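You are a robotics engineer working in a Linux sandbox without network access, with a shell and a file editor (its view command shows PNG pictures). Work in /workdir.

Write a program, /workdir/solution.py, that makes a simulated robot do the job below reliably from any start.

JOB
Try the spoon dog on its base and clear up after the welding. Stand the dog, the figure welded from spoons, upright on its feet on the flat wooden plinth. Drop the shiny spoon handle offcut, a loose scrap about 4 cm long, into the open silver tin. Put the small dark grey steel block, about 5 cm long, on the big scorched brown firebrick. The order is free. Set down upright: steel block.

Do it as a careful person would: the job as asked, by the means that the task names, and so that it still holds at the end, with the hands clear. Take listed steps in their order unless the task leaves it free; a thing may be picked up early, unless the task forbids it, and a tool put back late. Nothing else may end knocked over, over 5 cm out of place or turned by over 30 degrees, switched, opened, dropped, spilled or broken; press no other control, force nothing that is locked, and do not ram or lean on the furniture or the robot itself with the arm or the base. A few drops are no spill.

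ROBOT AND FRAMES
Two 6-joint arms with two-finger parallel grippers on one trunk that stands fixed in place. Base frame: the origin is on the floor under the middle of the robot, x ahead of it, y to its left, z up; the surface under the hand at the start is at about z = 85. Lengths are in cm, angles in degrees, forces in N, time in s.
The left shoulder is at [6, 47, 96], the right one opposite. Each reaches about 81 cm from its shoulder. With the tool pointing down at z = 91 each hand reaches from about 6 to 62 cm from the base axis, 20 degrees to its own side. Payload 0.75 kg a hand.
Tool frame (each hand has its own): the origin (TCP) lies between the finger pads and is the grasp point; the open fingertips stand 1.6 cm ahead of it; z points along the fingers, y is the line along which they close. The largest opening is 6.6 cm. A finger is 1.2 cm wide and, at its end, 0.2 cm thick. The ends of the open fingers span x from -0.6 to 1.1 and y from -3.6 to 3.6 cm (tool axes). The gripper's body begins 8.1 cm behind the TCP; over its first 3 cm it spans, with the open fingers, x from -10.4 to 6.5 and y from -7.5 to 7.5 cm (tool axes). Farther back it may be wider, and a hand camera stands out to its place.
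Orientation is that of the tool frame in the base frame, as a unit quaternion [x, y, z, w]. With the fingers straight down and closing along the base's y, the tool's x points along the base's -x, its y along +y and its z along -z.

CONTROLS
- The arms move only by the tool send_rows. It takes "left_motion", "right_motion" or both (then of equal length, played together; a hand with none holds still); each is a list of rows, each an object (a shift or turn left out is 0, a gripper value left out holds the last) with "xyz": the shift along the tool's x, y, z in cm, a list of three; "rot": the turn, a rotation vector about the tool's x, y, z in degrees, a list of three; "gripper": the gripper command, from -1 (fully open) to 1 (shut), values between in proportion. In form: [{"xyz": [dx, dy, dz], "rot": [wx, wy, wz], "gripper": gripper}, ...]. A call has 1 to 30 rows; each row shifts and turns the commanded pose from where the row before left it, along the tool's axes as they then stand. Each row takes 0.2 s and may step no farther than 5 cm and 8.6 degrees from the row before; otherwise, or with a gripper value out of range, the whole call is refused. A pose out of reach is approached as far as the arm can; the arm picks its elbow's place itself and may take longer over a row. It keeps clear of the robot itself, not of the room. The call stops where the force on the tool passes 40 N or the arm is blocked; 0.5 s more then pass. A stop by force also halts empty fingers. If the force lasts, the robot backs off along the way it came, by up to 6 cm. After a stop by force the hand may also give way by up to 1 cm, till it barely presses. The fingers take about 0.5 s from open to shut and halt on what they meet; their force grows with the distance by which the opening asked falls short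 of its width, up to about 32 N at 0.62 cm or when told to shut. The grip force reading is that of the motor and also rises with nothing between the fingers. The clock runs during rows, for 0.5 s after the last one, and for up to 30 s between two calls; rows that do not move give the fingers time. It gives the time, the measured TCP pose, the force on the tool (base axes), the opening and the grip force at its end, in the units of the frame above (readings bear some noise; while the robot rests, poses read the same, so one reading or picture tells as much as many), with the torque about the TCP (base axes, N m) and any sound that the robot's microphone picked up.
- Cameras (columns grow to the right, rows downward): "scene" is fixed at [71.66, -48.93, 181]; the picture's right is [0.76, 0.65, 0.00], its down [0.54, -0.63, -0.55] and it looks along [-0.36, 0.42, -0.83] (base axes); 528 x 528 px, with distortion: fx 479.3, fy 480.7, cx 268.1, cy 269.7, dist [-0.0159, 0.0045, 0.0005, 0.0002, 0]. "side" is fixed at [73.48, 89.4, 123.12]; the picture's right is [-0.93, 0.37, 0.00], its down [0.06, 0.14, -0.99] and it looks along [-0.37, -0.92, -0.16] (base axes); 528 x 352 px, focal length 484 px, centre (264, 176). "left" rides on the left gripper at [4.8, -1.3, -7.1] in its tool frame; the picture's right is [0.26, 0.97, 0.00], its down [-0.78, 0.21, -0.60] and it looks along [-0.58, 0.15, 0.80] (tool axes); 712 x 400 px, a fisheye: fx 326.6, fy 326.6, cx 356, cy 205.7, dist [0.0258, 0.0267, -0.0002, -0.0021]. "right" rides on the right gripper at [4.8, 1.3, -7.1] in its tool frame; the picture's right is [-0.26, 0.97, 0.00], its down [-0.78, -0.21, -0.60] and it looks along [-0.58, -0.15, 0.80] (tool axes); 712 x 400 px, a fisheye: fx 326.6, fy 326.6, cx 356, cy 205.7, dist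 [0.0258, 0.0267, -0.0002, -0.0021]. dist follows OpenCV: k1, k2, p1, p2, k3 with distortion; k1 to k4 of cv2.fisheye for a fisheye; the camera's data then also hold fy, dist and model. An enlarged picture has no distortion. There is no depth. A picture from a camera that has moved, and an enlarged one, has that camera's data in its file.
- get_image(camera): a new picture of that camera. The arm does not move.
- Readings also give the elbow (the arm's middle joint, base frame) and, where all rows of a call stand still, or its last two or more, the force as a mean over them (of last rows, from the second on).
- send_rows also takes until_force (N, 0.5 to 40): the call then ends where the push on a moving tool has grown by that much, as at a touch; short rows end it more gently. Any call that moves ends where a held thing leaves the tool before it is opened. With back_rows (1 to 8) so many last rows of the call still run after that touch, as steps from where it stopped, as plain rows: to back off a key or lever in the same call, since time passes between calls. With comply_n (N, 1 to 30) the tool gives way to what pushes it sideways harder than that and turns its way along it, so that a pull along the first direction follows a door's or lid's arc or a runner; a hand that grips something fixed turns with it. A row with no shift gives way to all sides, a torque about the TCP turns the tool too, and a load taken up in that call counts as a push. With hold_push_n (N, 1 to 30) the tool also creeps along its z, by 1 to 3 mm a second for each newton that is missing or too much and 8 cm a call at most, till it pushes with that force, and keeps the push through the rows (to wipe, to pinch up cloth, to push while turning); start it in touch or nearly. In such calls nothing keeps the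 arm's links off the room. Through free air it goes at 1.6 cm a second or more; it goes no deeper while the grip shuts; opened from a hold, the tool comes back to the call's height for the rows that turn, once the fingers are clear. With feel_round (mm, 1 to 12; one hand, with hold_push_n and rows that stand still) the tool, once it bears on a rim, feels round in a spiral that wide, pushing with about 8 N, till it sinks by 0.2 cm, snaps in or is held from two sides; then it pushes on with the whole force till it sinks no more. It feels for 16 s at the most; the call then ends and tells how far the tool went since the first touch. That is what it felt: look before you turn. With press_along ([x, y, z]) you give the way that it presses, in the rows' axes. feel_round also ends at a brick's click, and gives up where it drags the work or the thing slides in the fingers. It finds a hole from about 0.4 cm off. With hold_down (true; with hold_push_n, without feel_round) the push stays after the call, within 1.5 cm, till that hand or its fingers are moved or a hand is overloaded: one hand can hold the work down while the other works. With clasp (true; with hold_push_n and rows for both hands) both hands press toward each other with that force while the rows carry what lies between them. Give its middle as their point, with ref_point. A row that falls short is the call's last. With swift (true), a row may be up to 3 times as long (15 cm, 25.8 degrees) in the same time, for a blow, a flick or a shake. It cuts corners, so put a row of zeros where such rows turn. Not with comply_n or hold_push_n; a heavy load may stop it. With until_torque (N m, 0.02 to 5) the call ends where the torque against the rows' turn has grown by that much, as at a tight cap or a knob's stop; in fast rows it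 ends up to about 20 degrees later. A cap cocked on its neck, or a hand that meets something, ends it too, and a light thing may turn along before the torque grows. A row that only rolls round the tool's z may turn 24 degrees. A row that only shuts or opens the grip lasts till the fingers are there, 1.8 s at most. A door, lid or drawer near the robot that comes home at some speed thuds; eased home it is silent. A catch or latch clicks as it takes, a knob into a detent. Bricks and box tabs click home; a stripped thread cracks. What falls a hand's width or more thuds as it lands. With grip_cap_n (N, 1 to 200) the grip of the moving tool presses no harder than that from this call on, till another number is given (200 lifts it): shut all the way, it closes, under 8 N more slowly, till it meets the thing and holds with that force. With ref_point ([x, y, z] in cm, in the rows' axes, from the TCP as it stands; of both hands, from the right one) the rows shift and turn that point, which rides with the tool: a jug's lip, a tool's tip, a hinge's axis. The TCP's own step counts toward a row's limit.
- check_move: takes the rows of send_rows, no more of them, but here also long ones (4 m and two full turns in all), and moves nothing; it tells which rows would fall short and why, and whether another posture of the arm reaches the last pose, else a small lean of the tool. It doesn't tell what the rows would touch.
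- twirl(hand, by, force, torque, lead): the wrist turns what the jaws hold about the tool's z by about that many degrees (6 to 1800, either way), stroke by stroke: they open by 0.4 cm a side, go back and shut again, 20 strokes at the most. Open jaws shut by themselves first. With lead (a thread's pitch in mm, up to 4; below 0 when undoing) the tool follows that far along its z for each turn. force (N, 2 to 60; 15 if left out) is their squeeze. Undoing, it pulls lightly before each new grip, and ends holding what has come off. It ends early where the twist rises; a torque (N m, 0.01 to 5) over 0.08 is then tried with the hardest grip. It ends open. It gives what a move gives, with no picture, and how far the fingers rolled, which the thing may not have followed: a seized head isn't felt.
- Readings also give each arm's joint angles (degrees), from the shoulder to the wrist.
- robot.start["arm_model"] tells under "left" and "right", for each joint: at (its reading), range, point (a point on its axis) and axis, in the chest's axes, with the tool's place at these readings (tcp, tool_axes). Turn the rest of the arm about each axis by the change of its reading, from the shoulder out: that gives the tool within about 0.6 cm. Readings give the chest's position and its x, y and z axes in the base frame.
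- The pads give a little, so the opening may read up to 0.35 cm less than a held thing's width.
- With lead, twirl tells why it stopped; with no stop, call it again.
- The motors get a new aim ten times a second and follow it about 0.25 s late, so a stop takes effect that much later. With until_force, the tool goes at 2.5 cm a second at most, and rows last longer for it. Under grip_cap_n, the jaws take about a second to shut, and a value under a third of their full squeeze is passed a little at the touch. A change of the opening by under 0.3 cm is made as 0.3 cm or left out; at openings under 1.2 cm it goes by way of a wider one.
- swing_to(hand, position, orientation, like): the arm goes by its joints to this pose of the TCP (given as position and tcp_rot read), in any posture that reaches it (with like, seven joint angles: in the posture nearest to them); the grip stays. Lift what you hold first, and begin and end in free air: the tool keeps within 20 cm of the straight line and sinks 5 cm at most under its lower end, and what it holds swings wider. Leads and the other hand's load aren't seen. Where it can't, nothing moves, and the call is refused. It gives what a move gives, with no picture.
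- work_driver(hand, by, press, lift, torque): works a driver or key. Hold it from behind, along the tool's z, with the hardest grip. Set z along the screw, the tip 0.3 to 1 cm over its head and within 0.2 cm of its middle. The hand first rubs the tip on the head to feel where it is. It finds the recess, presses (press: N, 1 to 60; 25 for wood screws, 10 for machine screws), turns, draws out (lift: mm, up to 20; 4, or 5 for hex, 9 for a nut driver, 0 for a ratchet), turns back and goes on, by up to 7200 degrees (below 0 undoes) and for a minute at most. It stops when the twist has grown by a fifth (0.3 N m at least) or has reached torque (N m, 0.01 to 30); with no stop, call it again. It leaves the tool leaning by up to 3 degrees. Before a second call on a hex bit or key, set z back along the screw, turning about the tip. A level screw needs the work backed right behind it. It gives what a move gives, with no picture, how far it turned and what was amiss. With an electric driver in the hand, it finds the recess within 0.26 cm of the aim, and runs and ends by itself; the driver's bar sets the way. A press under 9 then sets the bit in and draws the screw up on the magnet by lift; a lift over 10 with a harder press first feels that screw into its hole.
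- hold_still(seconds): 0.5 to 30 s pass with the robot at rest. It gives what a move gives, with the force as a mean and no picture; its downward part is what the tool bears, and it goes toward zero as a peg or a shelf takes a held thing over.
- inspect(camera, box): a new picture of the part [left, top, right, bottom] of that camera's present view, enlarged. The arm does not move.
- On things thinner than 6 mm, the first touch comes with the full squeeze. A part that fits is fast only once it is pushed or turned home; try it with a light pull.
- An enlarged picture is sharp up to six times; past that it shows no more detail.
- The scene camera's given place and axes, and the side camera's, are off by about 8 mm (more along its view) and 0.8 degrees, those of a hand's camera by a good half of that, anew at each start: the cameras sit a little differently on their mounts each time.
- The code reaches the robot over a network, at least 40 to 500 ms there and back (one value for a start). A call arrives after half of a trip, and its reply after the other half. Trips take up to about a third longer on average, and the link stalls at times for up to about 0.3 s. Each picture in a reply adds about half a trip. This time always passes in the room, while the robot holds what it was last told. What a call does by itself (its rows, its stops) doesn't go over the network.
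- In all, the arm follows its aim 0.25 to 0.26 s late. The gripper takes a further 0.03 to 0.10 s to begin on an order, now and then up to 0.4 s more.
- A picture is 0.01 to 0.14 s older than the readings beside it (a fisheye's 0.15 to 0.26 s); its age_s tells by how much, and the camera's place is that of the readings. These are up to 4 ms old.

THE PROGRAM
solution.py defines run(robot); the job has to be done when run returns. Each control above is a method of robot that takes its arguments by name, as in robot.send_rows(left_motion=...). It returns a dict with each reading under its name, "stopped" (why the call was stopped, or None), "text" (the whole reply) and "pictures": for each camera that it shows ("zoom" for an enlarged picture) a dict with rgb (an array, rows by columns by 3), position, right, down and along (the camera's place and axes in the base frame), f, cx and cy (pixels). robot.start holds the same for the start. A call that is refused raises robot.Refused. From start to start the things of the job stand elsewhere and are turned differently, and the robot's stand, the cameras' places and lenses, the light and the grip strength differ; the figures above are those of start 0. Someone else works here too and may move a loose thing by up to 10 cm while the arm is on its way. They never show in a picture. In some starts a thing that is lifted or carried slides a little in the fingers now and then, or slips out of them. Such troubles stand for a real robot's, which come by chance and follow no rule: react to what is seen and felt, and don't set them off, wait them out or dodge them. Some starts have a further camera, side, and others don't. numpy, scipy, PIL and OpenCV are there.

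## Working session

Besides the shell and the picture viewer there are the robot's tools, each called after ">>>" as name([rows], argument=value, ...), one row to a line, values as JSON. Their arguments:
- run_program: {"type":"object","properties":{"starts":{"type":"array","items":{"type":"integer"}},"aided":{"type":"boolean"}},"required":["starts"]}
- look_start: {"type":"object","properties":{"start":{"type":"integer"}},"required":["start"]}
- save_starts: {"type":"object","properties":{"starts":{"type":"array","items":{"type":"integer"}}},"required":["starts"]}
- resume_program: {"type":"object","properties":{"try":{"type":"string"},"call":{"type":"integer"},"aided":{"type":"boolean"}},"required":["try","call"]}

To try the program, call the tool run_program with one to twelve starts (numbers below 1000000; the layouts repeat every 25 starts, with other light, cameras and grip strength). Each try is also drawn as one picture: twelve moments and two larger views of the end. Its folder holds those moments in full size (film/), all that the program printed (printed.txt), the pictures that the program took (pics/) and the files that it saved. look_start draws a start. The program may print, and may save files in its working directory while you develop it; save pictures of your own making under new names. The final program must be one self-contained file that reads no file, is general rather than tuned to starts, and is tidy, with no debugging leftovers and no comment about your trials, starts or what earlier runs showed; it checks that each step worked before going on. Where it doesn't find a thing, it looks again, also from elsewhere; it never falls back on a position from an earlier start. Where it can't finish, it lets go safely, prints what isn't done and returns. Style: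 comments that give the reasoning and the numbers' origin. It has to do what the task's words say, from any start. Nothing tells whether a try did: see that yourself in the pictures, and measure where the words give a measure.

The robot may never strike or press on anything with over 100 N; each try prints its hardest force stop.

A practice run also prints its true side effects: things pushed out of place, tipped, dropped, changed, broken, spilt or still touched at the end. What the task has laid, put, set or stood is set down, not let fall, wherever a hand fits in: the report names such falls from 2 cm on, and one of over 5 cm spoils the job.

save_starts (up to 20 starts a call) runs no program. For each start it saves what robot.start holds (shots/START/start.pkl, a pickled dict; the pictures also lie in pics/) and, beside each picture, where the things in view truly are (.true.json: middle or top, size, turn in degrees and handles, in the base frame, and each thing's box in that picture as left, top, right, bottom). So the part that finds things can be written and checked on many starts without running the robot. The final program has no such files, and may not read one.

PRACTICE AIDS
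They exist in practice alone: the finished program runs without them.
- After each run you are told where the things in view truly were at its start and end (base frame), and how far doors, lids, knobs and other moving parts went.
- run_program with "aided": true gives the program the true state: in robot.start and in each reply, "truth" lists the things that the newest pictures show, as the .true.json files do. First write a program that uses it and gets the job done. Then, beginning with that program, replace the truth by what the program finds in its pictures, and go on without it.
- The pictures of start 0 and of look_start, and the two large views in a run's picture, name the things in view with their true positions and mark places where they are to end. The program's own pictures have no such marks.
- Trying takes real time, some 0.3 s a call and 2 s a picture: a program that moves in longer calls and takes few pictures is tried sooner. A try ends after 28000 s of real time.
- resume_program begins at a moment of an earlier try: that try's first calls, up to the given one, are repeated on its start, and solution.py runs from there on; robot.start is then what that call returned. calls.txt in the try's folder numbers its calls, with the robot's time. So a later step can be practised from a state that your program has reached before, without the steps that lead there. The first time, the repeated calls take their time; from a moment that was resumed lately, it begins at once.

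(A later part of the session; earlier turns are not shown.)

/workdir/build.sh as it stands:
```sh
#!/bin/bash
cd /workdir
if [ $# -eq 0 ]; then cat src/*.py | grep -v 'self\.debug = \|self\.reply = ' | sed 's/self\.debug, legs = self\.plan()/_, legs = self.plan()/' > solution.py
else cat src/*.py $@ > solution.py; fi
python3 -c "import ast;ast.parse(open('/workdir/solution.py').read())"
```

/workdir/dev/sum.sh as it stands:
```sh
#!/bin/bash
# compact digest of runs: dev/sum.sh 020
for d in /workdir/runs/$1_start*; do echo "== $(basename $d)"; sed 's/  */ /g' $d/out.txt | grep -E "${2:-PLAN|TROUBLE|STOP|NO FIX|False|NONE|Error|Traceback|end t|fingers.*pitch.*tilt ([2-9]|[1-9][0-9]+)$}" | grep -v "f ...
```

```bash
cat /tmp/p5a.txt /tmp/p5b.txt | sed -E 's/ [0-9]+s n[0-9]+ h[0-9\/]+ rear[-0-9]+//g; s/ dog[-0-9.]+\([-0-9.]+\) low[-0-9.]+ [0-9]+//g' | cut -c1-200; uptime
```

```text
18 86s | n dog l c2.9 | ffcut l c7.5 | block l c1.8
0 102s | block l c2.4 | ffcut r c12.7 | n dog r c1.3
1 99s | n dog l c4.4 | ffcut l c7.9 | block l c1.9
2 114s | block l c2.9 | n dog l c2.4 | ffcut l c7.3
3 86s | n dog r c1.8 | ffcut r c12.3 | block l c3.3
4 75s | block l c2.4 | n dog l c2.9 | ffcut l c7.9
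5 108s | block l c2.7 | n dog l c2.2 | ffcut l c7.6
6 104s | n dog l c5.2 | ffcut l c7.4 | block l c1.9
7 91s | n dog l c3.0 | ffcut l c7.2 | block l c2.1
12 106s | n dog r c1.5 | block l c2.3 | ffcut r c11.5
13 61s | n dog r c1.4 | ffcut r c11.0 | block r c4.1
14 91s | n dog l c5.1 | ffcut l c7.8 | block l c1.9
15 113s | n dog l c1.9 | block l c1.9 | ffcut l c7.4
16 91s | block r c4.3 | ffcut r c12.8 | n dog r c1.3
17 79s | block l c3.5 | n dog r c1.2 | ffcut r c10.0
19 93s | ffcut r c12.8 | n dog r c2.1 | block l c2.7
20 101s | block l c1.9 | n dog l c1.9 | ffcut l c7.6
21 69s | block l c2.7 | ffcut r c12.8 | n dog r c1.9
22 92s | n dog l c4.0 | ffcut l c8.0 | block l c1.8
 16:57:42 up  9:36,  0 users,  load average: 2.05, 2.01, 1.69
```

```bash
sleep 280; cat /tmp/p5a.txt /tmp/p5b.txt | sed -E 's/ [0-9]+s n[0-9]+ h[0-9\/]+ rear[-0-9]+//g; s/ dog[-0-9.]+\([-0-9.]+\) low[-0-9.]+ [0-9]+//g' | cut -c1-200 | grep -E "^(8|9|10|11|23|24) "; cd /workdir && ./build.sh dev/log.py
```

```text
8 160s | block l c2.2 | n dog l c2.8 | ffcut l c13.9
9 159s | n dog l RL c6.0 | n dog l c0.3 | ffcut l c7.5 | block l c1.9
23 128s | n dog l c1.8 | block l c1.7 | ffcut l c8.0
24 76s | block l c2.3 | n dog l c2.2 | ffcut l c7.8
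```

>>> run_program(starts=[225,233,234,237,241,243,244,248], aided=true)

```text
start 225: the program ran to its end; ended at 294 s after 122 calls; force stops 0; side effects: none; picture: runs/038_start225/film.png
truly, at the start (base frame, cm): spoon dog middle [43.6, -12.2, 96.2], turned -152.0 degrees; wooden plinth middle [40.0, -33.6, 88.2], turned -172.0 degrees; spoon handle offcut middle [30.4, 9.5, 87.5], turned -112.0 degrees; quench tin middle [72.0, -18.6, 90.7], turned 3.0 degrees; steel block middle [25.6, -5.9, 88.2], turned -11.0 degrees; scorched firebrick middle [41.9, 6.8, 88.5], turned -90.0 degrees; earth clamp lever middle [26.3, 20.0, 89.8], turned to -1.0 degrees (shut 0.0, open 22.0); welding plate middle [38.7, -15.3, 86.0], turned -90.0 degrees; earth clamp middle [26.3, 19.6, 86.2], turned -90.0 degrees; bent spoon leg middle [37.6, 29.5, 91.1], turned -110.0 degrees; bent spoon leg middle [32.9, 36.7, 91.1], turned -80.0 degrees; pliers middle [49.8, 26.1, 85.8], turned 90.0 degrees
truly, at the end (base frame, cm): spoon dog middle [40.9, -33.5, 98.7], turned -164.0 degrees; wooden plinth middle [40.0, -33.6, 88.2], turned -172.0 degrees; spoon handle offcut middle [70.5, -20.3, 85.9], turned 0.0 degrees; quench tin middle [72.0, -18.6, 90.7], turned 3.0 degrees; steel block middle [44.0, 7.3, 91.1], turned 15.0 degrees; scorched firebrick middle [41.9, 6.8, 88.5], turned -90.0 degrees; teaspoon middle [31.5, 51.0, 85.4], turned -90.0 degrees; bent spoon leg middle [32.9, 36.7, 91.1], turned -80.0 degrees; teaspoon middle [39.9, 48.5, 85.4], turned -93.0 degrees; spoon handle middle [34.2, 62.5, 85.4], turned to 0.0 degrees (shut 0.0, open 90.0); spoon handle middle [39.2, 61.5, 85.4], turned to 0.0 degrees (shut 0.0, open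 90.0); bent spoon leg middle [37.6, 29.5, 91.1], turned -110.0 degrees; teaspoon middle [44.7, 48.0, 85.4], turned -86.0 degrees; earth clamp lever middle [26.3, 20.0, 89.8], turned to -1.0 degrees (shut 0.0, open 22.0); spoon handle middle [44.8, 61.5, 85.4], turned to 0.0 degrees (shut 0.0, open 90.0); tablespoon middle [34.0, 73.4, 85.5], turned -89.0 degrees
truly, parts that move: earth clamp lever turns from 0 (shut) to 22 (open) degrees: -1 at the start, -1.1 to -1 on the way, -1 at the end; spoon handle turns from 0 (shut) to 90 (open) degrees: 0 at the start, 0 to 0 on the way, 0 at the end; spoon handle turns from 0 (shut) to 90 (open) degrees: 0 at the start, 0 to 0 on the way, 0 at the end; spoon handle turns from 0 (shut) to 90 (open) degrees: 0 at the start, 0 to 0 on the way, 0 at the end; lamp head turns from 0 (shut) to 60 (open) degrees: 0 at the start, 0 to 0 on the way, 0 at the end; lamp arm turns from 0 (shut) to 35 (open) degrees: 0 at the start, 0 to 0 on the way, 0 at the end; top bench drawer slides from 0 (shut) to 380 (open) mm: 0 at the start, 0 to 0 on the way, 0 at the end; spoon handle turns from 0 (shut) to 90 (open) degrees: 0 at the start, 0 to 0 on the way, 0 at the end
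the steel block is not where it should be
spoon dog to the plinth: done
steel block to the firebrick: done
offcut to the tin: done

start 233: the program ran to its end; ended at 244 s after 102 calls; force stops 0; side effects: none; picture: runs/038_start233/film.png
truly, at the start (base frame, cm): spoon dog middle [43.6, -2.2, 96.2], turned -152.0 degrees; wooden plinth middle [41.0, -22.6, 88.2], turned 178.0 degrees; spoon handle offcut middle [30.4, 19.5, 87.5], turned -112.0 degrees; quench tin middle [66.0, -6.9, 90.7], turned -19.0 degrees; steel block middle [25.6, 3.8, 88.2], turned 96.0 degrees; scorched firebrick middle [41.9, 16.8, 88.5], turned -90.0 degrees; earth clamp lever middle [26.3, 30.0, 89.8], turned to -1.0 degrees (shut 0.0, open 22.0); welding plate middle [38.8, -5.3, 86.0], turned -90.0 degrees; earth clamp middle [26.3, 29.6, 86.2], turned -90.0 degrees; bent spoon leg middle [37.6, 39.5, 91.1], turned -110.0 degrees; bent spoon leg middle [32.9, 46.7, 91.1], turned -80.0 degrees; pliers middle [49.8, 36.1, 85.8], turned 90.0 degrees
truly, at the end (base frame, cm): spoon dog middle [40.3, -20.8, 98.7], turned -170.0 degrees; wooden plinth middle [41.0, -22.6, 88.2], turned 178.0 degrees; spoon handle offcut middle [67.0, -9.1, 85.9], turned 144.0 degrees; quench tin middle [65.9, -6.9, 90.7], turned -19.0 degrees; steel block middle [43.9, 17.3, 91.1], turned 104.0 degrees; scorched firebrick middle [41.9, 16.8, 88.5], turned -90.0 degrees; bent spoon leg middle [32.9, 46.7, 91.1], turned -80.0 degrees; earth clamp lever middle [26.3, 30.0, 89.8], turned to -1.0 degrees (shut 0.0, open 22.0); bent spoon leg middle [37.6, 39.5, 91.1], turned -110.0 degrees; earth clamp middle [26.3, 29.6, 86.2], turned -90.0 degrees; teaspoon middle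 [39.9, 58.5, 85.4], turned -93.0 degrees; lamp arm middle [51.0, -70.4, 120.1], turned to 0.0 degrees (shut 0.0, open 35.0); pliers middle [49.8, 36.1, 85.8], turned 90.0 degrees
truly, parts that move: earth clamp lever turns from 0 (shut) to 22 (open) degrees: -1 at the start, -1 to -1 on the way, -1 at the end; spoon handle turns from 0 (shut) to 90 (open) degrees: 0 at the start, 0 to 0 on the way, 0 at the end; lamp arm turns from 0 (shut) to 35 (open) degrees: 0 at the start, 0 to 0 on the way, 0 at the end; spoon handle turns from 0 (shut) to 90 (open) degrees: 0 at the start, 0 to 0 on the way, 0 at the end; spoon handle turns from 0 (shut) to 90 (open) degrees: 0 at the start, 0 to 0 on the way, 0 at the end; top bench drawer slides from 0 (shut) to 380 (open) mm: 0 at the start, 0 to 0 on the way, 0 at the end; lamp head turns from 0 (shut) to 60 (open) degrees: 0 at the start, 0 to 0 on the way, 0 at the end; lamp button slides from 0 (shut) to 4 (open) mm: -0 at the start, -0 to -0 on the way, -0 at the end
the steel block is not where it was
spoon dog to the plinth: done
steel block to the firebrick: done
offcut to the tin: done

start 234: the program ran to its end; ended at 227 s after 92 calls; force stops 0; side effects: none; picture: runs/038_start234/film.png
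truly, at the start (base frame, cm): spoon dog middle [43.6, 12.8, 96.2], turned -152.0 degrees; wooden plinth middle [39.5, -8.3, 88.2], turned 166.0 degrees; spoon handle offcut middle [30.4, 34.5, 87.5], turned -112.0 degrees; quench tin middle [66.8, 12.7, 90.7], turned -82.0 degrees; steel block middle [25.5, 25.9, 88.2], turned 27.0 degrees; scorched firebrick middle [41.9, 31.8, 88.5], turned -90.0 degrees; lamp arm middle [51.0, -55.4, 120.1], turned to 0.0 degrees (shut 0.0, open 35.0); earth clamp lever middle [26.3, 45.0, 89.8], turned to -1.0 degrees (shut 0.0, open 22.0); bent spoon leg middle [37.6, 54.5, 91.1], turned -110.0 degrees; earth clamp middle [26.3, 44.6, 86.2], turned -90.0 degrees; bent spoon leg middle [32.9, 61.7, 91.1], turned -80.0 degrees; lamp head middle [23.8, -41.7, 149.3], turned to 0.0 degrees (shut 0.0, open 60.0); pliers middle [49.8, 51.1, 85.8], turned 90.0 degrees; lamp button middle [48.6, -56.2, 86.6], slid to -0.0 (shut 0.0, open 0.4); broken firebrick middle [59.9, 46.0, 86.5], turned -90.0 degrees; teaspoon middle [39.9, 73.5, 85.4], turned -93.0 degrees
truly, at the end (base frame, cm): spoon dog middle [39.0, -4.9, 98.7], turned -166.0 degrees; wooden plinth middle [39.5, -8.3, 88.2], turned 166.0 degrees; spoon handle offcut middle [65.7, 12.7, 85.9], turned -40.0 degrees; quench tin middle [66.8, 12.6, 90.7], turned -82.0 degrees; steel block middle [43.7, 32.5, 91.1], turned 59.0 degrees; scorched firebrick middle [41.9, 31.8, 88.5], turned -90.0 degrees; earth clamp lever middle [26.3, 45.0, 89.8], turned to -1.0 degrees (shut 0.0, open 22.0); earth clamp middle [26.3, 44.6, 86.2], turned -90.0 degrees; bent spoon leg middle [37.6, 54.5, 91.1], turned -110.0 degrees; lamp arm middle [51.0, -55.4, 120.1], turned to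 0.0 degrees (shut 0.0, open 35.0); bent spoon leg middle [32.9, 61.7, 91.1], turned -80.0 degrees; lamp head middle [23.8, -41.7, 149.3], turned to 0.0 degrees (shut 0.0, open 60.0); lamp button middle [48.6, -56.2, 86.6], slid to -0.0 (shut 0.0, open 0.4); pliers middle [49.8, 51.1, 85.8], turned 90.0 degrees; teaspoon middle [31.5, 76.0, 85.4], turned -90.0 degrees; teaspoon middle [39.9, 73.5, 85.4], turned -93.0 degrees
truly, parts that move: lamp arm turns from 0 (shut) to 35 (open) degrees: 0 at the start, 0 to 0 on the way, 0 at the end; earth clamp lever turns from 0 (shut) to 22 (open) degrees: -1 at the start, -1 to -1 on the way, -1 at the end; lamp head turns from 0 (shut) to 60 (open) degrees: 0 at the start, 0 to 0 on the way, 0 at the end; lamp button slides from 0 (shut) to 4 (open) mm: -0 at the start, -0 to -0 on the way, -0 at the end; top bench drawer slides from 0 (shut) to 380 (open) mm: 0 at the start, 0 to 0 on the way, 0 at the end
spoon dog to the plinth: done
steel block to the firebrick: done
offcut to the tin: done

start 237: the program ran to its end; ended at 369 s after 134 calls; force stops 0; side effects: none; picture: runs/038_start237/film.png
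truly, at the start (base frame, cm): spoon dog middle [43.6, -12.2, 96.2], turned -152.0 degrees; wooden plinth middle [38.5, -37.5, 88.2], turned 9.0 degrees; spoon handle offcut middle [30.4, 9.5, 87.5], turned -112.0 degrees; quench tin middle [71.5, -19.4, 90.7], turned 23.0 degrees; steel block middle [26.5, -7.6, 88.2], turned 2.0 degrees; scorched firebrick middle [41.9, 6.8, 88.5], turned -90.0 degrees; bent spoon leg middle [32.9, 36.7, 91.1], turned -80.0 degrees; welding plate middle [38.8, -15.3, 86.0], turned -90.0 degrees; teaspoon middle [31.5, 51.0, 85.4], turned -90.0 degrees; teaspoon middle [39.9, 48.5, 85.4], turned -93.0 degrees; bent spoon leg middle [37.6, 29.5, 91.1], turned -110.0 degrees; teaspoon middle [44.6, 48.0, 85.4], turned -86.0 degrees; spoon handle middle [34.1, 62.5, 85.4], turned to 0.0 degrees (shut 0.0, open 90.0); spoon handle middle [39.2, 61.5, 85.4], turned to 0.0 degrees (shut 0.0, open 90.0); spoon handle middle [44.8, 61.5, 85.4], turned to 0.0 degrees (shut 0.0, open 90.0); earth clamp lever middle [26.3, 20.0, 89.8], turned to -1.0 degrees (shut 0.0, open 22.0)
truly, at the end (base frame, cm): spoon dog middle [39.3, -37.3, 98.7], turned -174.0 degrees; wooden plinth middle [38.5, -37.5, 88.2], turned 9.0 degrees; spoon handle offcut middle [74.6, -18.0, 85.9], turned -83.0 degrees; quench tin middle [71.5, -19.4, 90.7], turned 23.0 degrees; steel block middle [38.6, 0.6, 91.1], turned 92.0 degrees; scorched firebrick middle [36.8, -0.1, 88.5], turned -90.0 degrees; bent spoon leg middle [32.9, 36.7, 91.1], turned -80.0 degrees; teaspoon middle [31.5, 51.0, 85.4], turned -90.0 degrees; teaspoon middle [39.9, 48.5, 85.4], turned -93.0 degrees; spoon handle middle [34.1, 62.5, 85.4], turned to 0.0 degrees (shut 0.0, open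 90.0); bent spoon leg middle [37.6, 29.5, 91.1], turned -110.0 degrees; spoon handle middle [39.2, 61.5, 85.4], turned to 0.0 degrees (shut 0.0, open 90.0); teaspoon middle [44.6, 48.0, 85.4], turned -86.0 degrees; earth clamp lever middle [26.3, 20.0, 89.8], turned to -1.0 degrees (shut 0.0, open 22.0); spoon handle middle [44.8, 61.5, 85.4], turned to 0.0 degrees (shut 0.0, open 90.0); earth clamp middle [26.3, 19.6, 86.2], turned -90.0 degrees
truly, parts that move: spoon handle turns from 0 (shut) to 90 (open) degrees: 0 at the start, 0 to 0 on the way, 0 at the end; spoon handle turns from 0 (shut) to 90 (open) degrees: 0 at the start, 0 to 0 on the way, 0 at the end; spoon handle turns from 0 (shut) to 90 (open) degrees: 0 at the start, 0 to 0 on the way, 0 at the end; earth clamp lever turns from 0 (shut) to 22 (open) degrees: -1 at the start, -1 to -1 on the way, -1 at the end; lamp head turns from 0 (shut) to 60 (open) degrees: 0 at the start, 0 to 0 on the way, 0 at the end; lamp arm turns from 0 (shut) to 35 (open) degrees: 0 at the start, 0 to 0 on the way, 0 at the end; spoon handle turns from 0 (shut) to 90 (open) degrees: 0 at the start, 0 to 0 on the way, 0 at the end
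the firebrick is not where it was
spoon dog to the plinth: done
steel block to the firebrick: done
offcut to the tin: done

start 241: the program ran to its end; ended at 239 s after 99 calls; force stops 0; side effects: none; picture: runs/038_start241/film.png
truly, at the start (base frame, cm): spoon dog middle [43.6, -12.2, 96.2], turned -152.0 degrees; wooden plinth middle [37.6, -32.2, 88.2], turned 6.0 degrees; spoon handle offcut middle [30.4, 9.5, 87.5], turned -112.0 degrees; quench tin middle [73.2, -21.7, 90.7], turned -67.0 degrees; steel block middle [25.3, -11.4, 88.2], turned -53.0 degrees; scorched firebrick middle [41.9, 6.8, 88.5], turned -90.0 degrees; bent spoon leg middle [32.9, 36.7, 91.1], turned -80.0 degrees; teaspoon middle [31.5, 51.0, 85.4], turned -90.0 degrees; welding plate middle [38.7, -15.3, 86.0], turned -90.0 degrees; teaspoon middle [39.9, 48.5, 85.4], turned -93.0 degrees; bent spoon leg middle [37.6, 29.5, 91.1], turned -110.0 degrees; teaspoon middle [44.7, 48.0, 85.4], turned -86.0 degrees; spoon handle middle [34.2, 62.5, 85.4], turned to 0.0 degrees (shut 0.0, open 90.0); spoon handle middle [39.2, 61.5, 85.4], turned to 0.0 degrees (shut 0.0, open 90.0); spoon handle middle [44.8, 61.5, 85.4], turned to 0.0 degrees (shut 0.0, open 90.0); earth clamp lever middle [26.3, 20.0, 89.8], turned to -1.0 degrees (shut 0.0, open 22.0)
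truly, at the end (base frame, cm): spoon dog middle [38.6, -32.0, 98.7], turned -173.0 degrees; wooden plinth middle [37.6, -32.2, 88.2], turned 6.0 degrees; spoon handle offcut middle [74.8, -20.2, 85.9], turned 153.0 degrees; quench tin middle [73.2, -21.7, 90.7], turned -67.0 degrees; steel block middle [43.9, 6.1, 91.1], turned -46.0 degrees; scorched firebrick middle [41.9, 6.8, 88.5], turned -90.0 degrees; teaspoon middle [31.5, 51.0, 85.4], turned -90.0 degrees; bent spoon leg middle [32.9, 36.7, 91.1], turned -80.0 degrees; teaspoon middle [39.9, 48.5, 85.4], turned -93.0 degrees; spoon handle middle [34.2, 62.5, 85.4], turned to 0.0 degrees (shut 0.0, open 90.0); spoon handle middle [39.2, 61.5, 85.4], turned to 0.0 degrees (shut 0.0, open 90.0); bent spoon leg middle [37.6, 29.5, 91.1], turned -110.0 degrees; teaspoon middle [44.7, 48.0, 85.4], turned -86.0 degrees; spoon handle middle [44.8, 61.5, 85.4], turned to 0.0 degrees (shut 0.0, open 90.0); earth clamp lever middle [26.3, 20.0, 89.8], turned to -1.0 degrees (shut 0.0, open 22.0); tablespoon middle [34.0, 73.4, 85.5], turned -89.0 degrees
truly, parts that move: spoon handle turns from 0 (shut) to 90 (open) degrees: 0 at the start, 0 to 0 on the way, 0 at the end; spoon handle turns from 0 (shut) to 90 (open) degrees: 0 at the start, 0 to 0 on the way, 0 at the end; spoon handle turns from 0 (shut) to 90 (open) degrees: 0 at the start, 0 to 0 on the way, 0 at the end; earth clamp lever turns from 0 (shut) to 22 (open) degrees: -1 at the start, -1.1 to -1 on the way, -1 at the end; lamp head turns from 0 (shut) to 60 (open) degrees: 0 at the start, 0 to 0 on the way, 0 at the end; lamp arm turns from 0 (shut) to 35 (open) degrees: 0 at the start, 0 to 0 on the way, 0 at the end; spoon handle turns from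 0 (shut) to 90 (open) degrees: 0 at the start, 0 to 0 on the way, 0 at the end
spoon dog to the plinth: done
steel block to the firebrick: done
offcut to the tin: done

start 243: the program ran to its end; ended at 277 s after 95 calls; force stops 0; side effects: none; picture: runs/038_start243/film.png
truly, at the start (base frame, cm): spoon dog middle [43.6, 12.8, 96.2], turned -152.0 degrees; wooden plinth middle [35.5, -8.8, 88.2], turned -172.0 degrees; spoon handle offcut middle [30.4, 34.5, 87.5], turned -112.0 degrees; quench tin middle [66.5, 8.5, 90.7], turned 170.0 degrees; steel block middle [25.7, 14.1, 88.2], turned -101.0 degrees; scorched firebrick middle [41.9, 31.8, 88.5], turned -90.0 degrees; lamp arm middle [51.0, -55.4, 120.1], turned to 0.0 degrees (shut 0.0, open 35.0); earth clamp lever middle [26.3, 45.0, 89.8], turned to -1.0 degrees (shut 0.0, open 22.0); earth clamp middle [26.3, 44.6, 86.2], turned -90.0 degrees; lamp button middle [48.6, -56.2, 86.6], slid to -0.0 (shut 0.0, open 0.4); bent spoon leg middle [37.6, 54.5, 91.1], turned -110.0 degrees; welding plate middle [38.8, 9.7, 86.0], turned -90.0 degrees; bent spoon leg middle [32.9, 61.7, 91.1], turned -80.0 degrees; pliers middle [49.8, 51.1, 85.8], turned 90.0 degrees
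truly, at the end (base frame, cm): spoon dog middle [36.5, -8.3, 98.7], turned -172.0 degrees; wooden plinth middle [35.5, -8.8, 88.2], turned -172.0 degrees; spoon handle offcut middle [66.6, 6.5, 85.9], turned 38.0 degrees; quench tin middle [66.5, 8.5, 90.7], turned 170.0 degrees; steel block middle [44.0, 32.4, 91.1], turned -61.0 degrees; scorched firebrick middle [41.9, 31.8, 88.5], turned -90.0 degrees; earth clamp lever middle [26.3, 45.0, 89.8], turned to -1.0 degrees (shut 0.0, open 22.0); earth clamp middle [26.3, 44.6, 86.2], turned -90.0 degrees; bent spoon leg middle [37.6, 54.5, 91.1], turned -110.0 degrees; bent spoon leg middle [32.9, 61.7, 91.1], turned -80.0 degrees; lamp arm middle [51.0, -55.4, 120.1], turned to 0.0 degrees (shut 0.0, open 35.0); lamp button middle [48.6, -56.2, 86.6], slid to -0.0 (shut 0.0, open 0.4); pliers middle [49.8, 51.1, 85.8], turned 90.0 degrees
truly, parts that move: lamp arm turns from 0 (shut) to 35 (open) degrees: 0 at the start, 0 to 0 on the way, 0 at the end; earth clamp lever turns from 0 (shut) to 22 (open) degrees: -1 at the start, -1 to -1 on the way, -1 at the end; lamp button slides from 0 (shut) to 4 (open) mm: -0 at the start, -0 to -0 on the way, -0 at the end; lamp head turns from 0 (shut) to 60 (open) degrees: 0 at the start, 0 to 0 on the way, 0 at the end; top bench drawer slides from 0 (shut) to 380 (open) mm: 0 at the start, 0 to 0 on the way, 0 at the end; tape hook slides from 0 (shut) to 70 (open) mm: -0 at the start, -0 to -0 on the way, -0 at the end
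spoon dog to the plinth: done
steel block to the firebrick: done
offcut to the tin: done

start 244: the program ran to its end; ended at 320 s after 131 calls; force stops 0; side effects: none; picture: runs/038_start244/film.png
truly, at the start (base frame, cm): spoon dog middle [43.6, -12.2, 96.2], turned -152.0 degrees; wooden plinth middle [34.4, -31.5, 88.2], turned -175.0 degrees; spoon handle offcut middle [30.4, 9.5, 87.5], turned -112.0 degrees; quench tin middle [72.9, -20.3, 90.7], turned -173.0 degrees; steel block middle [26.8, -11.7, 88.2], turned 175.0 degrees; scorched firebrick middle [41.9, 6.8, 88.5], turned -90.0 degrees; bent spoon leg middle [32.9, 36.7, 91.1], turned -80.0 degrees; teaspoon middle [31.5, 51.0, 85.4], turned -90.0 degrees; welding plate middle [38.8, -15.3, 86.0], turned -90.0 degrees; teaspoon middle [39.9, 48.5, 85.4], turned -93.0 degrees; bent spoon leg middle [37.6, 29.5, 91.1], turned -110.0 degrees; teaspoon middle [44.6, 48.0, 85.4], turned -86.0 degrees; spoon handle middle [34.1, 62.5, 85.4], turned to 0.0 degrees (shut 0.0, open 90.0); spoon handle middle [39.2, 61.5, 85.4], turned to 0.0 degrees (shut 0.0, open 90.0); spoon handle middle [44.8, 61.5, 85.4], turned to 0.0 degrees (shut 0.0, open 90.0); earth clamp lever middle [26.3, 20.0, 89.8], turned to -1.0 degrees (shut 0.0, open 22.0)
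truly, at the end (base frame, cm): spoon dog middle [35.1, -31.5, 98.7], turned -177.0 degrees; wooden plinth middle [34.4, -31.5, 88.2], turned -175.0 degrees; spoon handle offcut middle [69.7, -20.7, 85.9], turned -77.0 degrees; quench tin middle [72.9, -20.3, 90.7], turned -173.0 degrees; steel block middle [44.0, 6.8, 91.1], turned -179.0 degrees; scorched firebrick middle [42.1, 6.1, 88.5], turned -86.0 degrees; bent spoon leg middle [32.9, 36.7, 91.1], turned -80.0 degrees; teaspoon middle [31.5, 51.0, 85.4], turned -90.0 degrees; teaspoon middle [39.9, 48.5, 85.4], turned -93.0 degrees; bent spoon leg middle [37.6, 29.5, 91.1], turned -110.0 degrees; spoon handle middle [34.1, 62.5, 85.4], turned to 0.0 degrees (shut 0.0, open 90.0); teaspoon middle [44.6, 48.0, 85.4], turned -86.0 degrees; spoon handle middle [39.2, 61.5, 85.4], turned to 0.0 degrees (shut 0.0, open 90.0); earth clamp lever middle [26.3, 20.0, 89.8], turned to -1.0 degrees (shut 0.0, open 22.0); spoon handle middle [44.8, 61.5, 85.4], turned to 0.0 degrees (shut 0.0, open 90.0); earth clamp middle [26.3, 19.6, 86.2], turned -90.0 degrees
truly, parts that move: spoon handle turns from 0 (shut) to 90 (open) degrees: 0 at the start, 0 to 0 on the way, 0 at the end; spoon handle turns from 0 (shut) to 90 (open) degrees: 0 at the start, 0 to 0 on the way, 0 at the end; spoon handle turns from 0 (shut) to 90 (open) degrees: 0 at the start, 0 to 0 on the way, 0 at the end; earth clamp lever turns from 0 (shut) to 22 (open) degrees: -1 at the start, -1.1 to -1 on the way, -1 at the end; lamp head turns from 0 (shut) to 60 (open) degrees: 0 at the start, 0 to 0 on the way, 0 at the end; lamp arm turns from 0 (shut) to 35 (open) degrees: 0 at the start, 0 to 0 on the way, 0 at the end; spoon handle turns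 from 0 (shut) to 90 (open) degrees: 0 at the start, 0 to 0 on the way, 0 at the end
the offcut is not where it should be
spoon dog to the plinth: done
steel block to the firebrick: done
offcut to the tin: done

start 248: the program ran to its end; ended at 288 s after 126 calls; force stops 0; side effects: none; picture: runs/038_start248/film.png
truly, at the start (base frame, cm): spoon dog middle [43.6, 7.8, 96.2], turned -152.0 degrees; wooden plinth middle [36.8, -15.6, 88.2], turned 10.0 degrees; spoon handle offcut middle [30.4, 29.5, 87.5], turned -112.0 degrees; quench tin middle [68.0, 6.3, 90.7], turned -155.0 degrees; steel block middle [25.9, 18.0, 88.2], turned -162.0 degrees; scorched firebrick middle [41.9, 26.8, 88.5], turned -90.0 degrees; lamp arm middle [51.0, -60.4, 120.1], turned to 0.0 degrees (shut 0.0, open 35.0); earth clamp lever middle [26.3, 40.0, 89.8], turned to -1.0 degrees (shut 0.0, open 22.0); welding plate middle [38.8, 4.7, 86.0], turned -90.0 degrees; earth clamp middle [26.3, 39.6, 86.2], turned -90.0 degrees; lamp button middle [48.6, -61.2, 86.6], slid to -0.0 (shut 0.0, open 0.4); bent spoon leg middle [37.6, 49.5, 91.1], turned -110.0 degrees; bent spoon leg middle [32.9, 56.7, 91.1], turned -80.0 degrees; pliers middle [49.8, 46.1, 85.8], turned 90.0 degrees
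truly, at the end (base frame, cm): spoon dog middle [37.7, -15.4, 98.7], turned -168.0 degrees; wooden plinth middle [36.8, -15.6, 88.2], turned 10.0 degrees; spoon handle offcut middle [66.5, 9.5, 85.9], turned -159.0 degrees; quench tin middle [68.0, 6.3, 90.7], turned -155.0 degrees; steel block middle [44.1, 26.1, 91.1], turned -118.0 degrees; scorched firebrick middle [41.9, 26.8, 88.5], turned -90.0 degrees; earth clamp lever middle [26.3, 40.0, 89.8], turned to -1.0 degrees (shut 0.0, open 22.0); bent spoon leg middle [32.9, 56.7, 91.1], turned -80.0 degrees; earth clamp middle [26.3, 39.6, 86.2], turned -90.0 degrees; bent spoon leg middle [37.6, 49.5, 91.1], turned -110.0 degrees; lamp arm middle [51.0, -60.4, 120.1], turned to 0.0 degrees (shut 0.0, open 35.0); pliers middle [49.8, 46.1, 85.8], turned 90.0 degrees; lamp button middle [48.6, -61.2, 86.6], slid to -0.0 (shut 0.0, open 0.4); teaspoon middle [31.5, 71.0, 85.4], turned -90.0 degrees; teaspoon middle [39.9, 68.5, 85.4], turned -93.0 degrees; teaspoon middle [44.6, 68.0, 85.4], turned -86.0 degrees
truly, parts that move: lamp arm turns from 0 (shut) to 35 (open) degrees: 0 at the start, 0 to 0 on the way, 0 at the end; earth clamp lever turns from 0 (shut) to 22 (open) degrees: -1 at the start, -1 to -1 on the way, -1 at the end; lamp button slides from 0 (shut) to 4 (open) mm: -0 at the start, -0 to -0 on the way, -0 at the end; lamp head turns from 0 (shut) to 60 (open) degrees: 0 at the start, 0 to 0 on the way, 0 at the end; top bench drawer slides from 0 (shut) to 380 (open) mm: 0 at the start, 0 to 0 on the way, 0 at the end; tape hook slides from 0 (shut) to 70 (open) mm: -0 at the start, -0 to -0 on the way, -0 at the end
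the offcut is not where it was
the steel block is not where it should be
spoon dog to the plinth: done
steel block to the firebrick: done
offcut to the tin: done
```

```bash
cd /workdir; sed 's/  */ /g' runs/038_start244/out.txt | cut -c1-165 | awk '/PLAN offcut/{p=1} /PLAN (spoon|steel)/{p=0} p' | head -60
```

```text
[13] PLAN offcut right az12 roll-15 tilt15 cost 13.5 last [ 71.38 -20.49 100.56]
[14] open [ 24.07 -46.63 114.2 ]
[15] travel left True [ 24. 47. 114.] [48, 49] left 0.5 gap 6.59
[17] travel right True [28. 9. 96.] [68, 69, 67, 71] left 0.4 gap 2.22
[18] look right (64, 73) [ 0.42 -0.14 0.27] [ 0.4 1. -0.6]
[19] seek offcut True 0.59 2nd 0.42 [30.16 10.37 87.02] 68 | true [29.96 10.39 87.5 ] yaw 68 tilt 6
[20] move True left [0.19 0.1 0.08] 0.2
[22] seek offcut True 0.53 2nd 0.41 [30.17 10.39 87.03] 68 | true [29.96 10.39 87.5 ] yaw 68 tilt 6
[24] move True left [ 0.07 -0.03 0. ] 0.1
[25] look right (48, 54) NO FIX
[26] seek offcut True 0.48 2nd 0.56 [30.92 9.7 87. ] 44 | true [29.96 10.39 87.5 ] yaw 68 tilt 6
[30] move True left [-0.05 -0.34 0.34] 0.7
[32] seek offcut False 0.41 2nd 0.4 [29.51 9.57 87. ] 95 | true [30.36 10.28 87.5 ] yaw 61 tilt 6
[32] TROUBLE the offcut is not where it should be
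[33] open [30.67 10.31 89.44]
[36] travel right True [ 24. -47. 114.] [69, 68, 70, 72] left 0.1 gap 2.22
[42] seek firebrick True 0.73 2nd 0.43 [41.65 6.84 87. ] 4 | true [41.64 6.91 88.5 ] yaw 4 tilt 0
[42] seek offcut True 0.63 2nd 0.57 [31.99 9.14 87.38] 57 lean 78 | true [31.26 9.48 87.5 ] yaw 60 tilt 78
[43] travel left True [ 21. 3. 113.] [50, 52] left 0.3 gap 6.59
[44] seek offcut True 0.37 2nd 0.48 [31.9 9.15 87.28] 58 lean 77 | true [31.26 9.48 87.5 ] yaw 60 tilt 78
[44] PLAN offcut right dir64 camhead dip35 cost 15.9 last [ 71.15 -19.87 100.38]
[45] open [ 23.73 -47.12 113.85]
[46] travel left True [ 24. 47. 114.] [50, 52] left 0.5 gap 6.59
[48] travel right True [27. 9. 95.] [None, None, None, 75] left 0.2 gap 2.22
[50] seek offcut True 0.61 2nd 0.48 [31.87 9.23 87.33] 59 lean 79 | true [31.26 9.48 87.5 ] yaw 60 tilt 78
[51] move True left [-0.22 0.02 0.18] 0.4
[53] seek offcut True 0.64 2nd 0.44 [31.89 9.18 87.29] 59 lean 78 | true [31.26 9.48 87.5 ] yaw 60 tilt 78
[56] move True left [-0.07 -0.16 -0.02] 0.2
[58] seek offcut True 0.6 2nd 0.36 [31.84 9.04 87.26] 57 lean 78 | true [31.26 9.48 87.5 ] yaw 60 tilt 78
[59] shut gap 0.2 32.7
[61] travel right True [ 71. -20. 100.] [516, 543, 541, 506] left 0.6 gap 0.2
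[62] look right (156, 165) [-0.26 -0.27 -0.62] [-0.1 0.6 -0.1]
[63] in fingers 0.45 [ 72.88 -20.19 98.18] pitch -27.8 roll -38.9 chg [ 0.16 -0.14 -0.87] [ 0.6 -5.5 1.8] | true [ 72.17 -19.49 98.5 ] yaw -6 tilt 121
[64] travel right True [ 71. -20. 100.] [26] left 0.2 gap 0.2
[66] in fingers 0.46 [ 73.09 -19.92 99.24] pitch -29.1 roll -38.6 chg [-0.33 0.04 -0.07] [ 0.5 -1.3 1.3] | true [ 72.57 -19.2 99.7 ] yaw -6 tilt 121
[67] SOUND ['heard: thud'] []
[67] open [ 71.21 -19.93 100.47]
[69] in fingers 0.51 [ 72.01 -19.19 100.04] pitch 1.0 roll -40.6 chg [-0.27 -0.02 1.51] [-2.1 40.4 -0.1] | true [ 69.06 -20.07 85.9 ] yaw 103 tilt 167
[70] open [ 71.34 -19.93 100.29]
[71] open [ 71.33 -19.94 100.24]
```

```bash
cd /workdir && dev/sum.sh 038 "PLAN offcut|TROUBLE|STOP|False|shut gap (0.[3-9]|1.[0-4])|fingers.*tilt [0-9]+$" 175 40 | grep -v "tilt [0-9]$\|NONE.* 85\.[0-9]" | sed 's/chg.*|/|/'
```

```text
== 038_start225
[27] STOP [] stopped in row 9 (left hand): the held thing left the tool; the commanded pose is now the measured one
[27] travel left False [44. 6. 94.] [65] left 14.9 gap 0.0
[27] TROUBLE the steel block is not where it should be
[59] PLAN offcut right az180 roll-15 tilt15 cost 12.1 last [ 71.65 -20.88 100.56]
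[72] shut gap 1.0 22.0
[77] in fingers 0.39 [ 72.8 -18.99 100.11] pitch -67.9 roll -20.2 | true [ 72.42 -19.31 100.2 ] yaw -85 tilt 76
[122] seek offcut False 0.0 2nd 0 [ 72.46 -20.05 85. ] 1 | true [ 71.05 -21.82 85.9 ] yaw -179 tilt 167
== 038_start233
[17] TROUBLE the steel block is not where it was
[73] PLAN offcut left az180 roll9 tilt15 cost 11.7 last [ 64.37 -6.06 101.62]
[86] shut gap 0.99 19.9
[90] in fingers 0.2 NONE | true [ 65.25 -7.35 101.7 ] yaw 99 tilt 102
[102] seek offcut False 0.26 2nd 0.2 [54.16 -7.24 85. ] -90 | true [67.05 -9.35 85.9 ] yaw -36 tilt 167
== 038_start234
[65] PLAN offcut left az180 roll-9 tilt-0 cost 7.4 last [ 65.94 13.58 100.38]
[76] shut gap 1.02 25.9
[80] in fingers 0.62 [ 66.46 12.59 100.24] pitch -12.6 roll 19.8 | true [66.7 12.4 99.7] yaw 103 tilt 47
[92] seek offcut False 0.1 2nd 0.09 [59.23 9.67 85. ] -125 | true [65.7 12.7 85.9] yaw 140 tilt 167
== 038_start237
[17] TROUBLE the firebrick is not where it was
[105] PLAN offcut right az-0 roll-9 tilt15 cost 8.5 last [ 71.78 -18.74 100.56]
[117] shut gap 1.01 25.9
[121] in fingers 0.42 [ 73.74 -18.4 99.8 ] pitch 66.0 roll -15.3 | true [ 73.05 -18.28 99.8 ] yaw 134 tilt 73
[134] seek offcut False 0.16 2nd 0.09 [ 54.35 -21.91 87. ] 129 | true [ 75.94 -17.24 85.9 ] yaw 98 tilt 167
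== 038_start241
[14] PLAN offcut right az-0 roll-15 tilt15 cost 12.6 last [ 71.68 -23.42 100.56]
[27] shut gap 0.95 24.7
[32] in fingers 0.46 [ 73.01 -21.75 100.95] pitch 65.7 roll 20.9 | true [ 72.7 -21.84 100.8 ] yaw -93 tilt 77
[53] in fingers 0.62 [ 38.75 -33.15 92.39] pitch -10.1 roll 0.7 | true [ 37.29 -33.24 101.5 ] yaw 6 tilt 10
[99] seek offcut False 0.0 2nd 0 [ 72.51 -22.62 85. ] -1 | true [ 74.29 -21.02 85.9 ] yaw -27 tilt 167
== 038_start243
[27] in fingers 0.65 [39.55 -8.11 92.08] pitch -11.4 roll -0.8 | true [ 37.64 -8.27 101. ] yaw 9 tilt 12
[43] PLAN offcut left az-0 roll-15 tilt-0 cost 7.8 last [ 67.67 9.66 100.55]
[55] shut gap 0.97 32.7
[59] in fingers 0.27 NONE | true [ 68.36 8.18 100.7 ] yaw 82 tilt 62
== 038_start244
[13] PLAN offcut right az12 roll-15 tilt15 cost 13.5 last [ 71.38 -20.49 100.56]
[32] TROUBLE the offcut is not where it should be
[44] PLAN offcut right dir64 camhead dip35 cost 15.9 last [ 71.15 -19.87 100.38]
[63] in fingers 0.45 [ 72.88 -20.19 98.18] pitch -27.8 roll -38.9 | true [ 72.17 -19.49 98.5 ] yaw -6 tilt 121
[66] in fingers 0.46 [ 73.09 -19.92 99.24] pitch -29.1 roll -38.6 | true [ 72.57 -19.2 99.7 ] yaw -6 tilt 121
[69] in fingers 0.51 [ 72.01 -19.19 100.04] pitch 1.0 roll -40.6 | true [ 69.06 -20.07 85.9 ] yaw 103 tilt 167
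[131] seek offcut False 0.0 2nd 0 [ 72.23 -19.72 85. ] 0 | true [ 69.06 -20.07 85.9 ] yaw 103 tilt 167
== 038_start248
[43] PLAN offcut left az-0 roll-9 tilt-15 cost 8.1 last [ 67.7 8.23 100.55]
[48] TROUBLE the offcut is not where it was
[50] PLAN offcut left az-0 roll-9 tilt-0 cost 6.5 last [ 67.7 8.23 100.55]
[61] shut gap 0.95 32.8
[65] in fingers 0.47 [ 68.9 6.59 100.28] pitch 51.8 roll -13.0 | true [ 68.64 6.91 100.4 ] yaw 110 tilt 59
[83] STOP [] stopped in row 6 (left hand): the held thing left the tool; the commanded pose is now the measured one
[83] travel left False [45. 28. 94.] [65] left 17.0 gap 0.0
[83] TROUBLE the steel block is not where it should be
[111] in fingers 0.47 [44.14 27.54 91.32] pitch -0.4 roll -20.0 | true [44.33 27.82 92.5 ] yaw -30 tilt 19
[126] seek offcut False 0.17 2nd 0.15 [53.05 -1.42 86.21] 71 lean 28 | true [67.06 10.72 85.9 ] yaw 21 tilt 167
```

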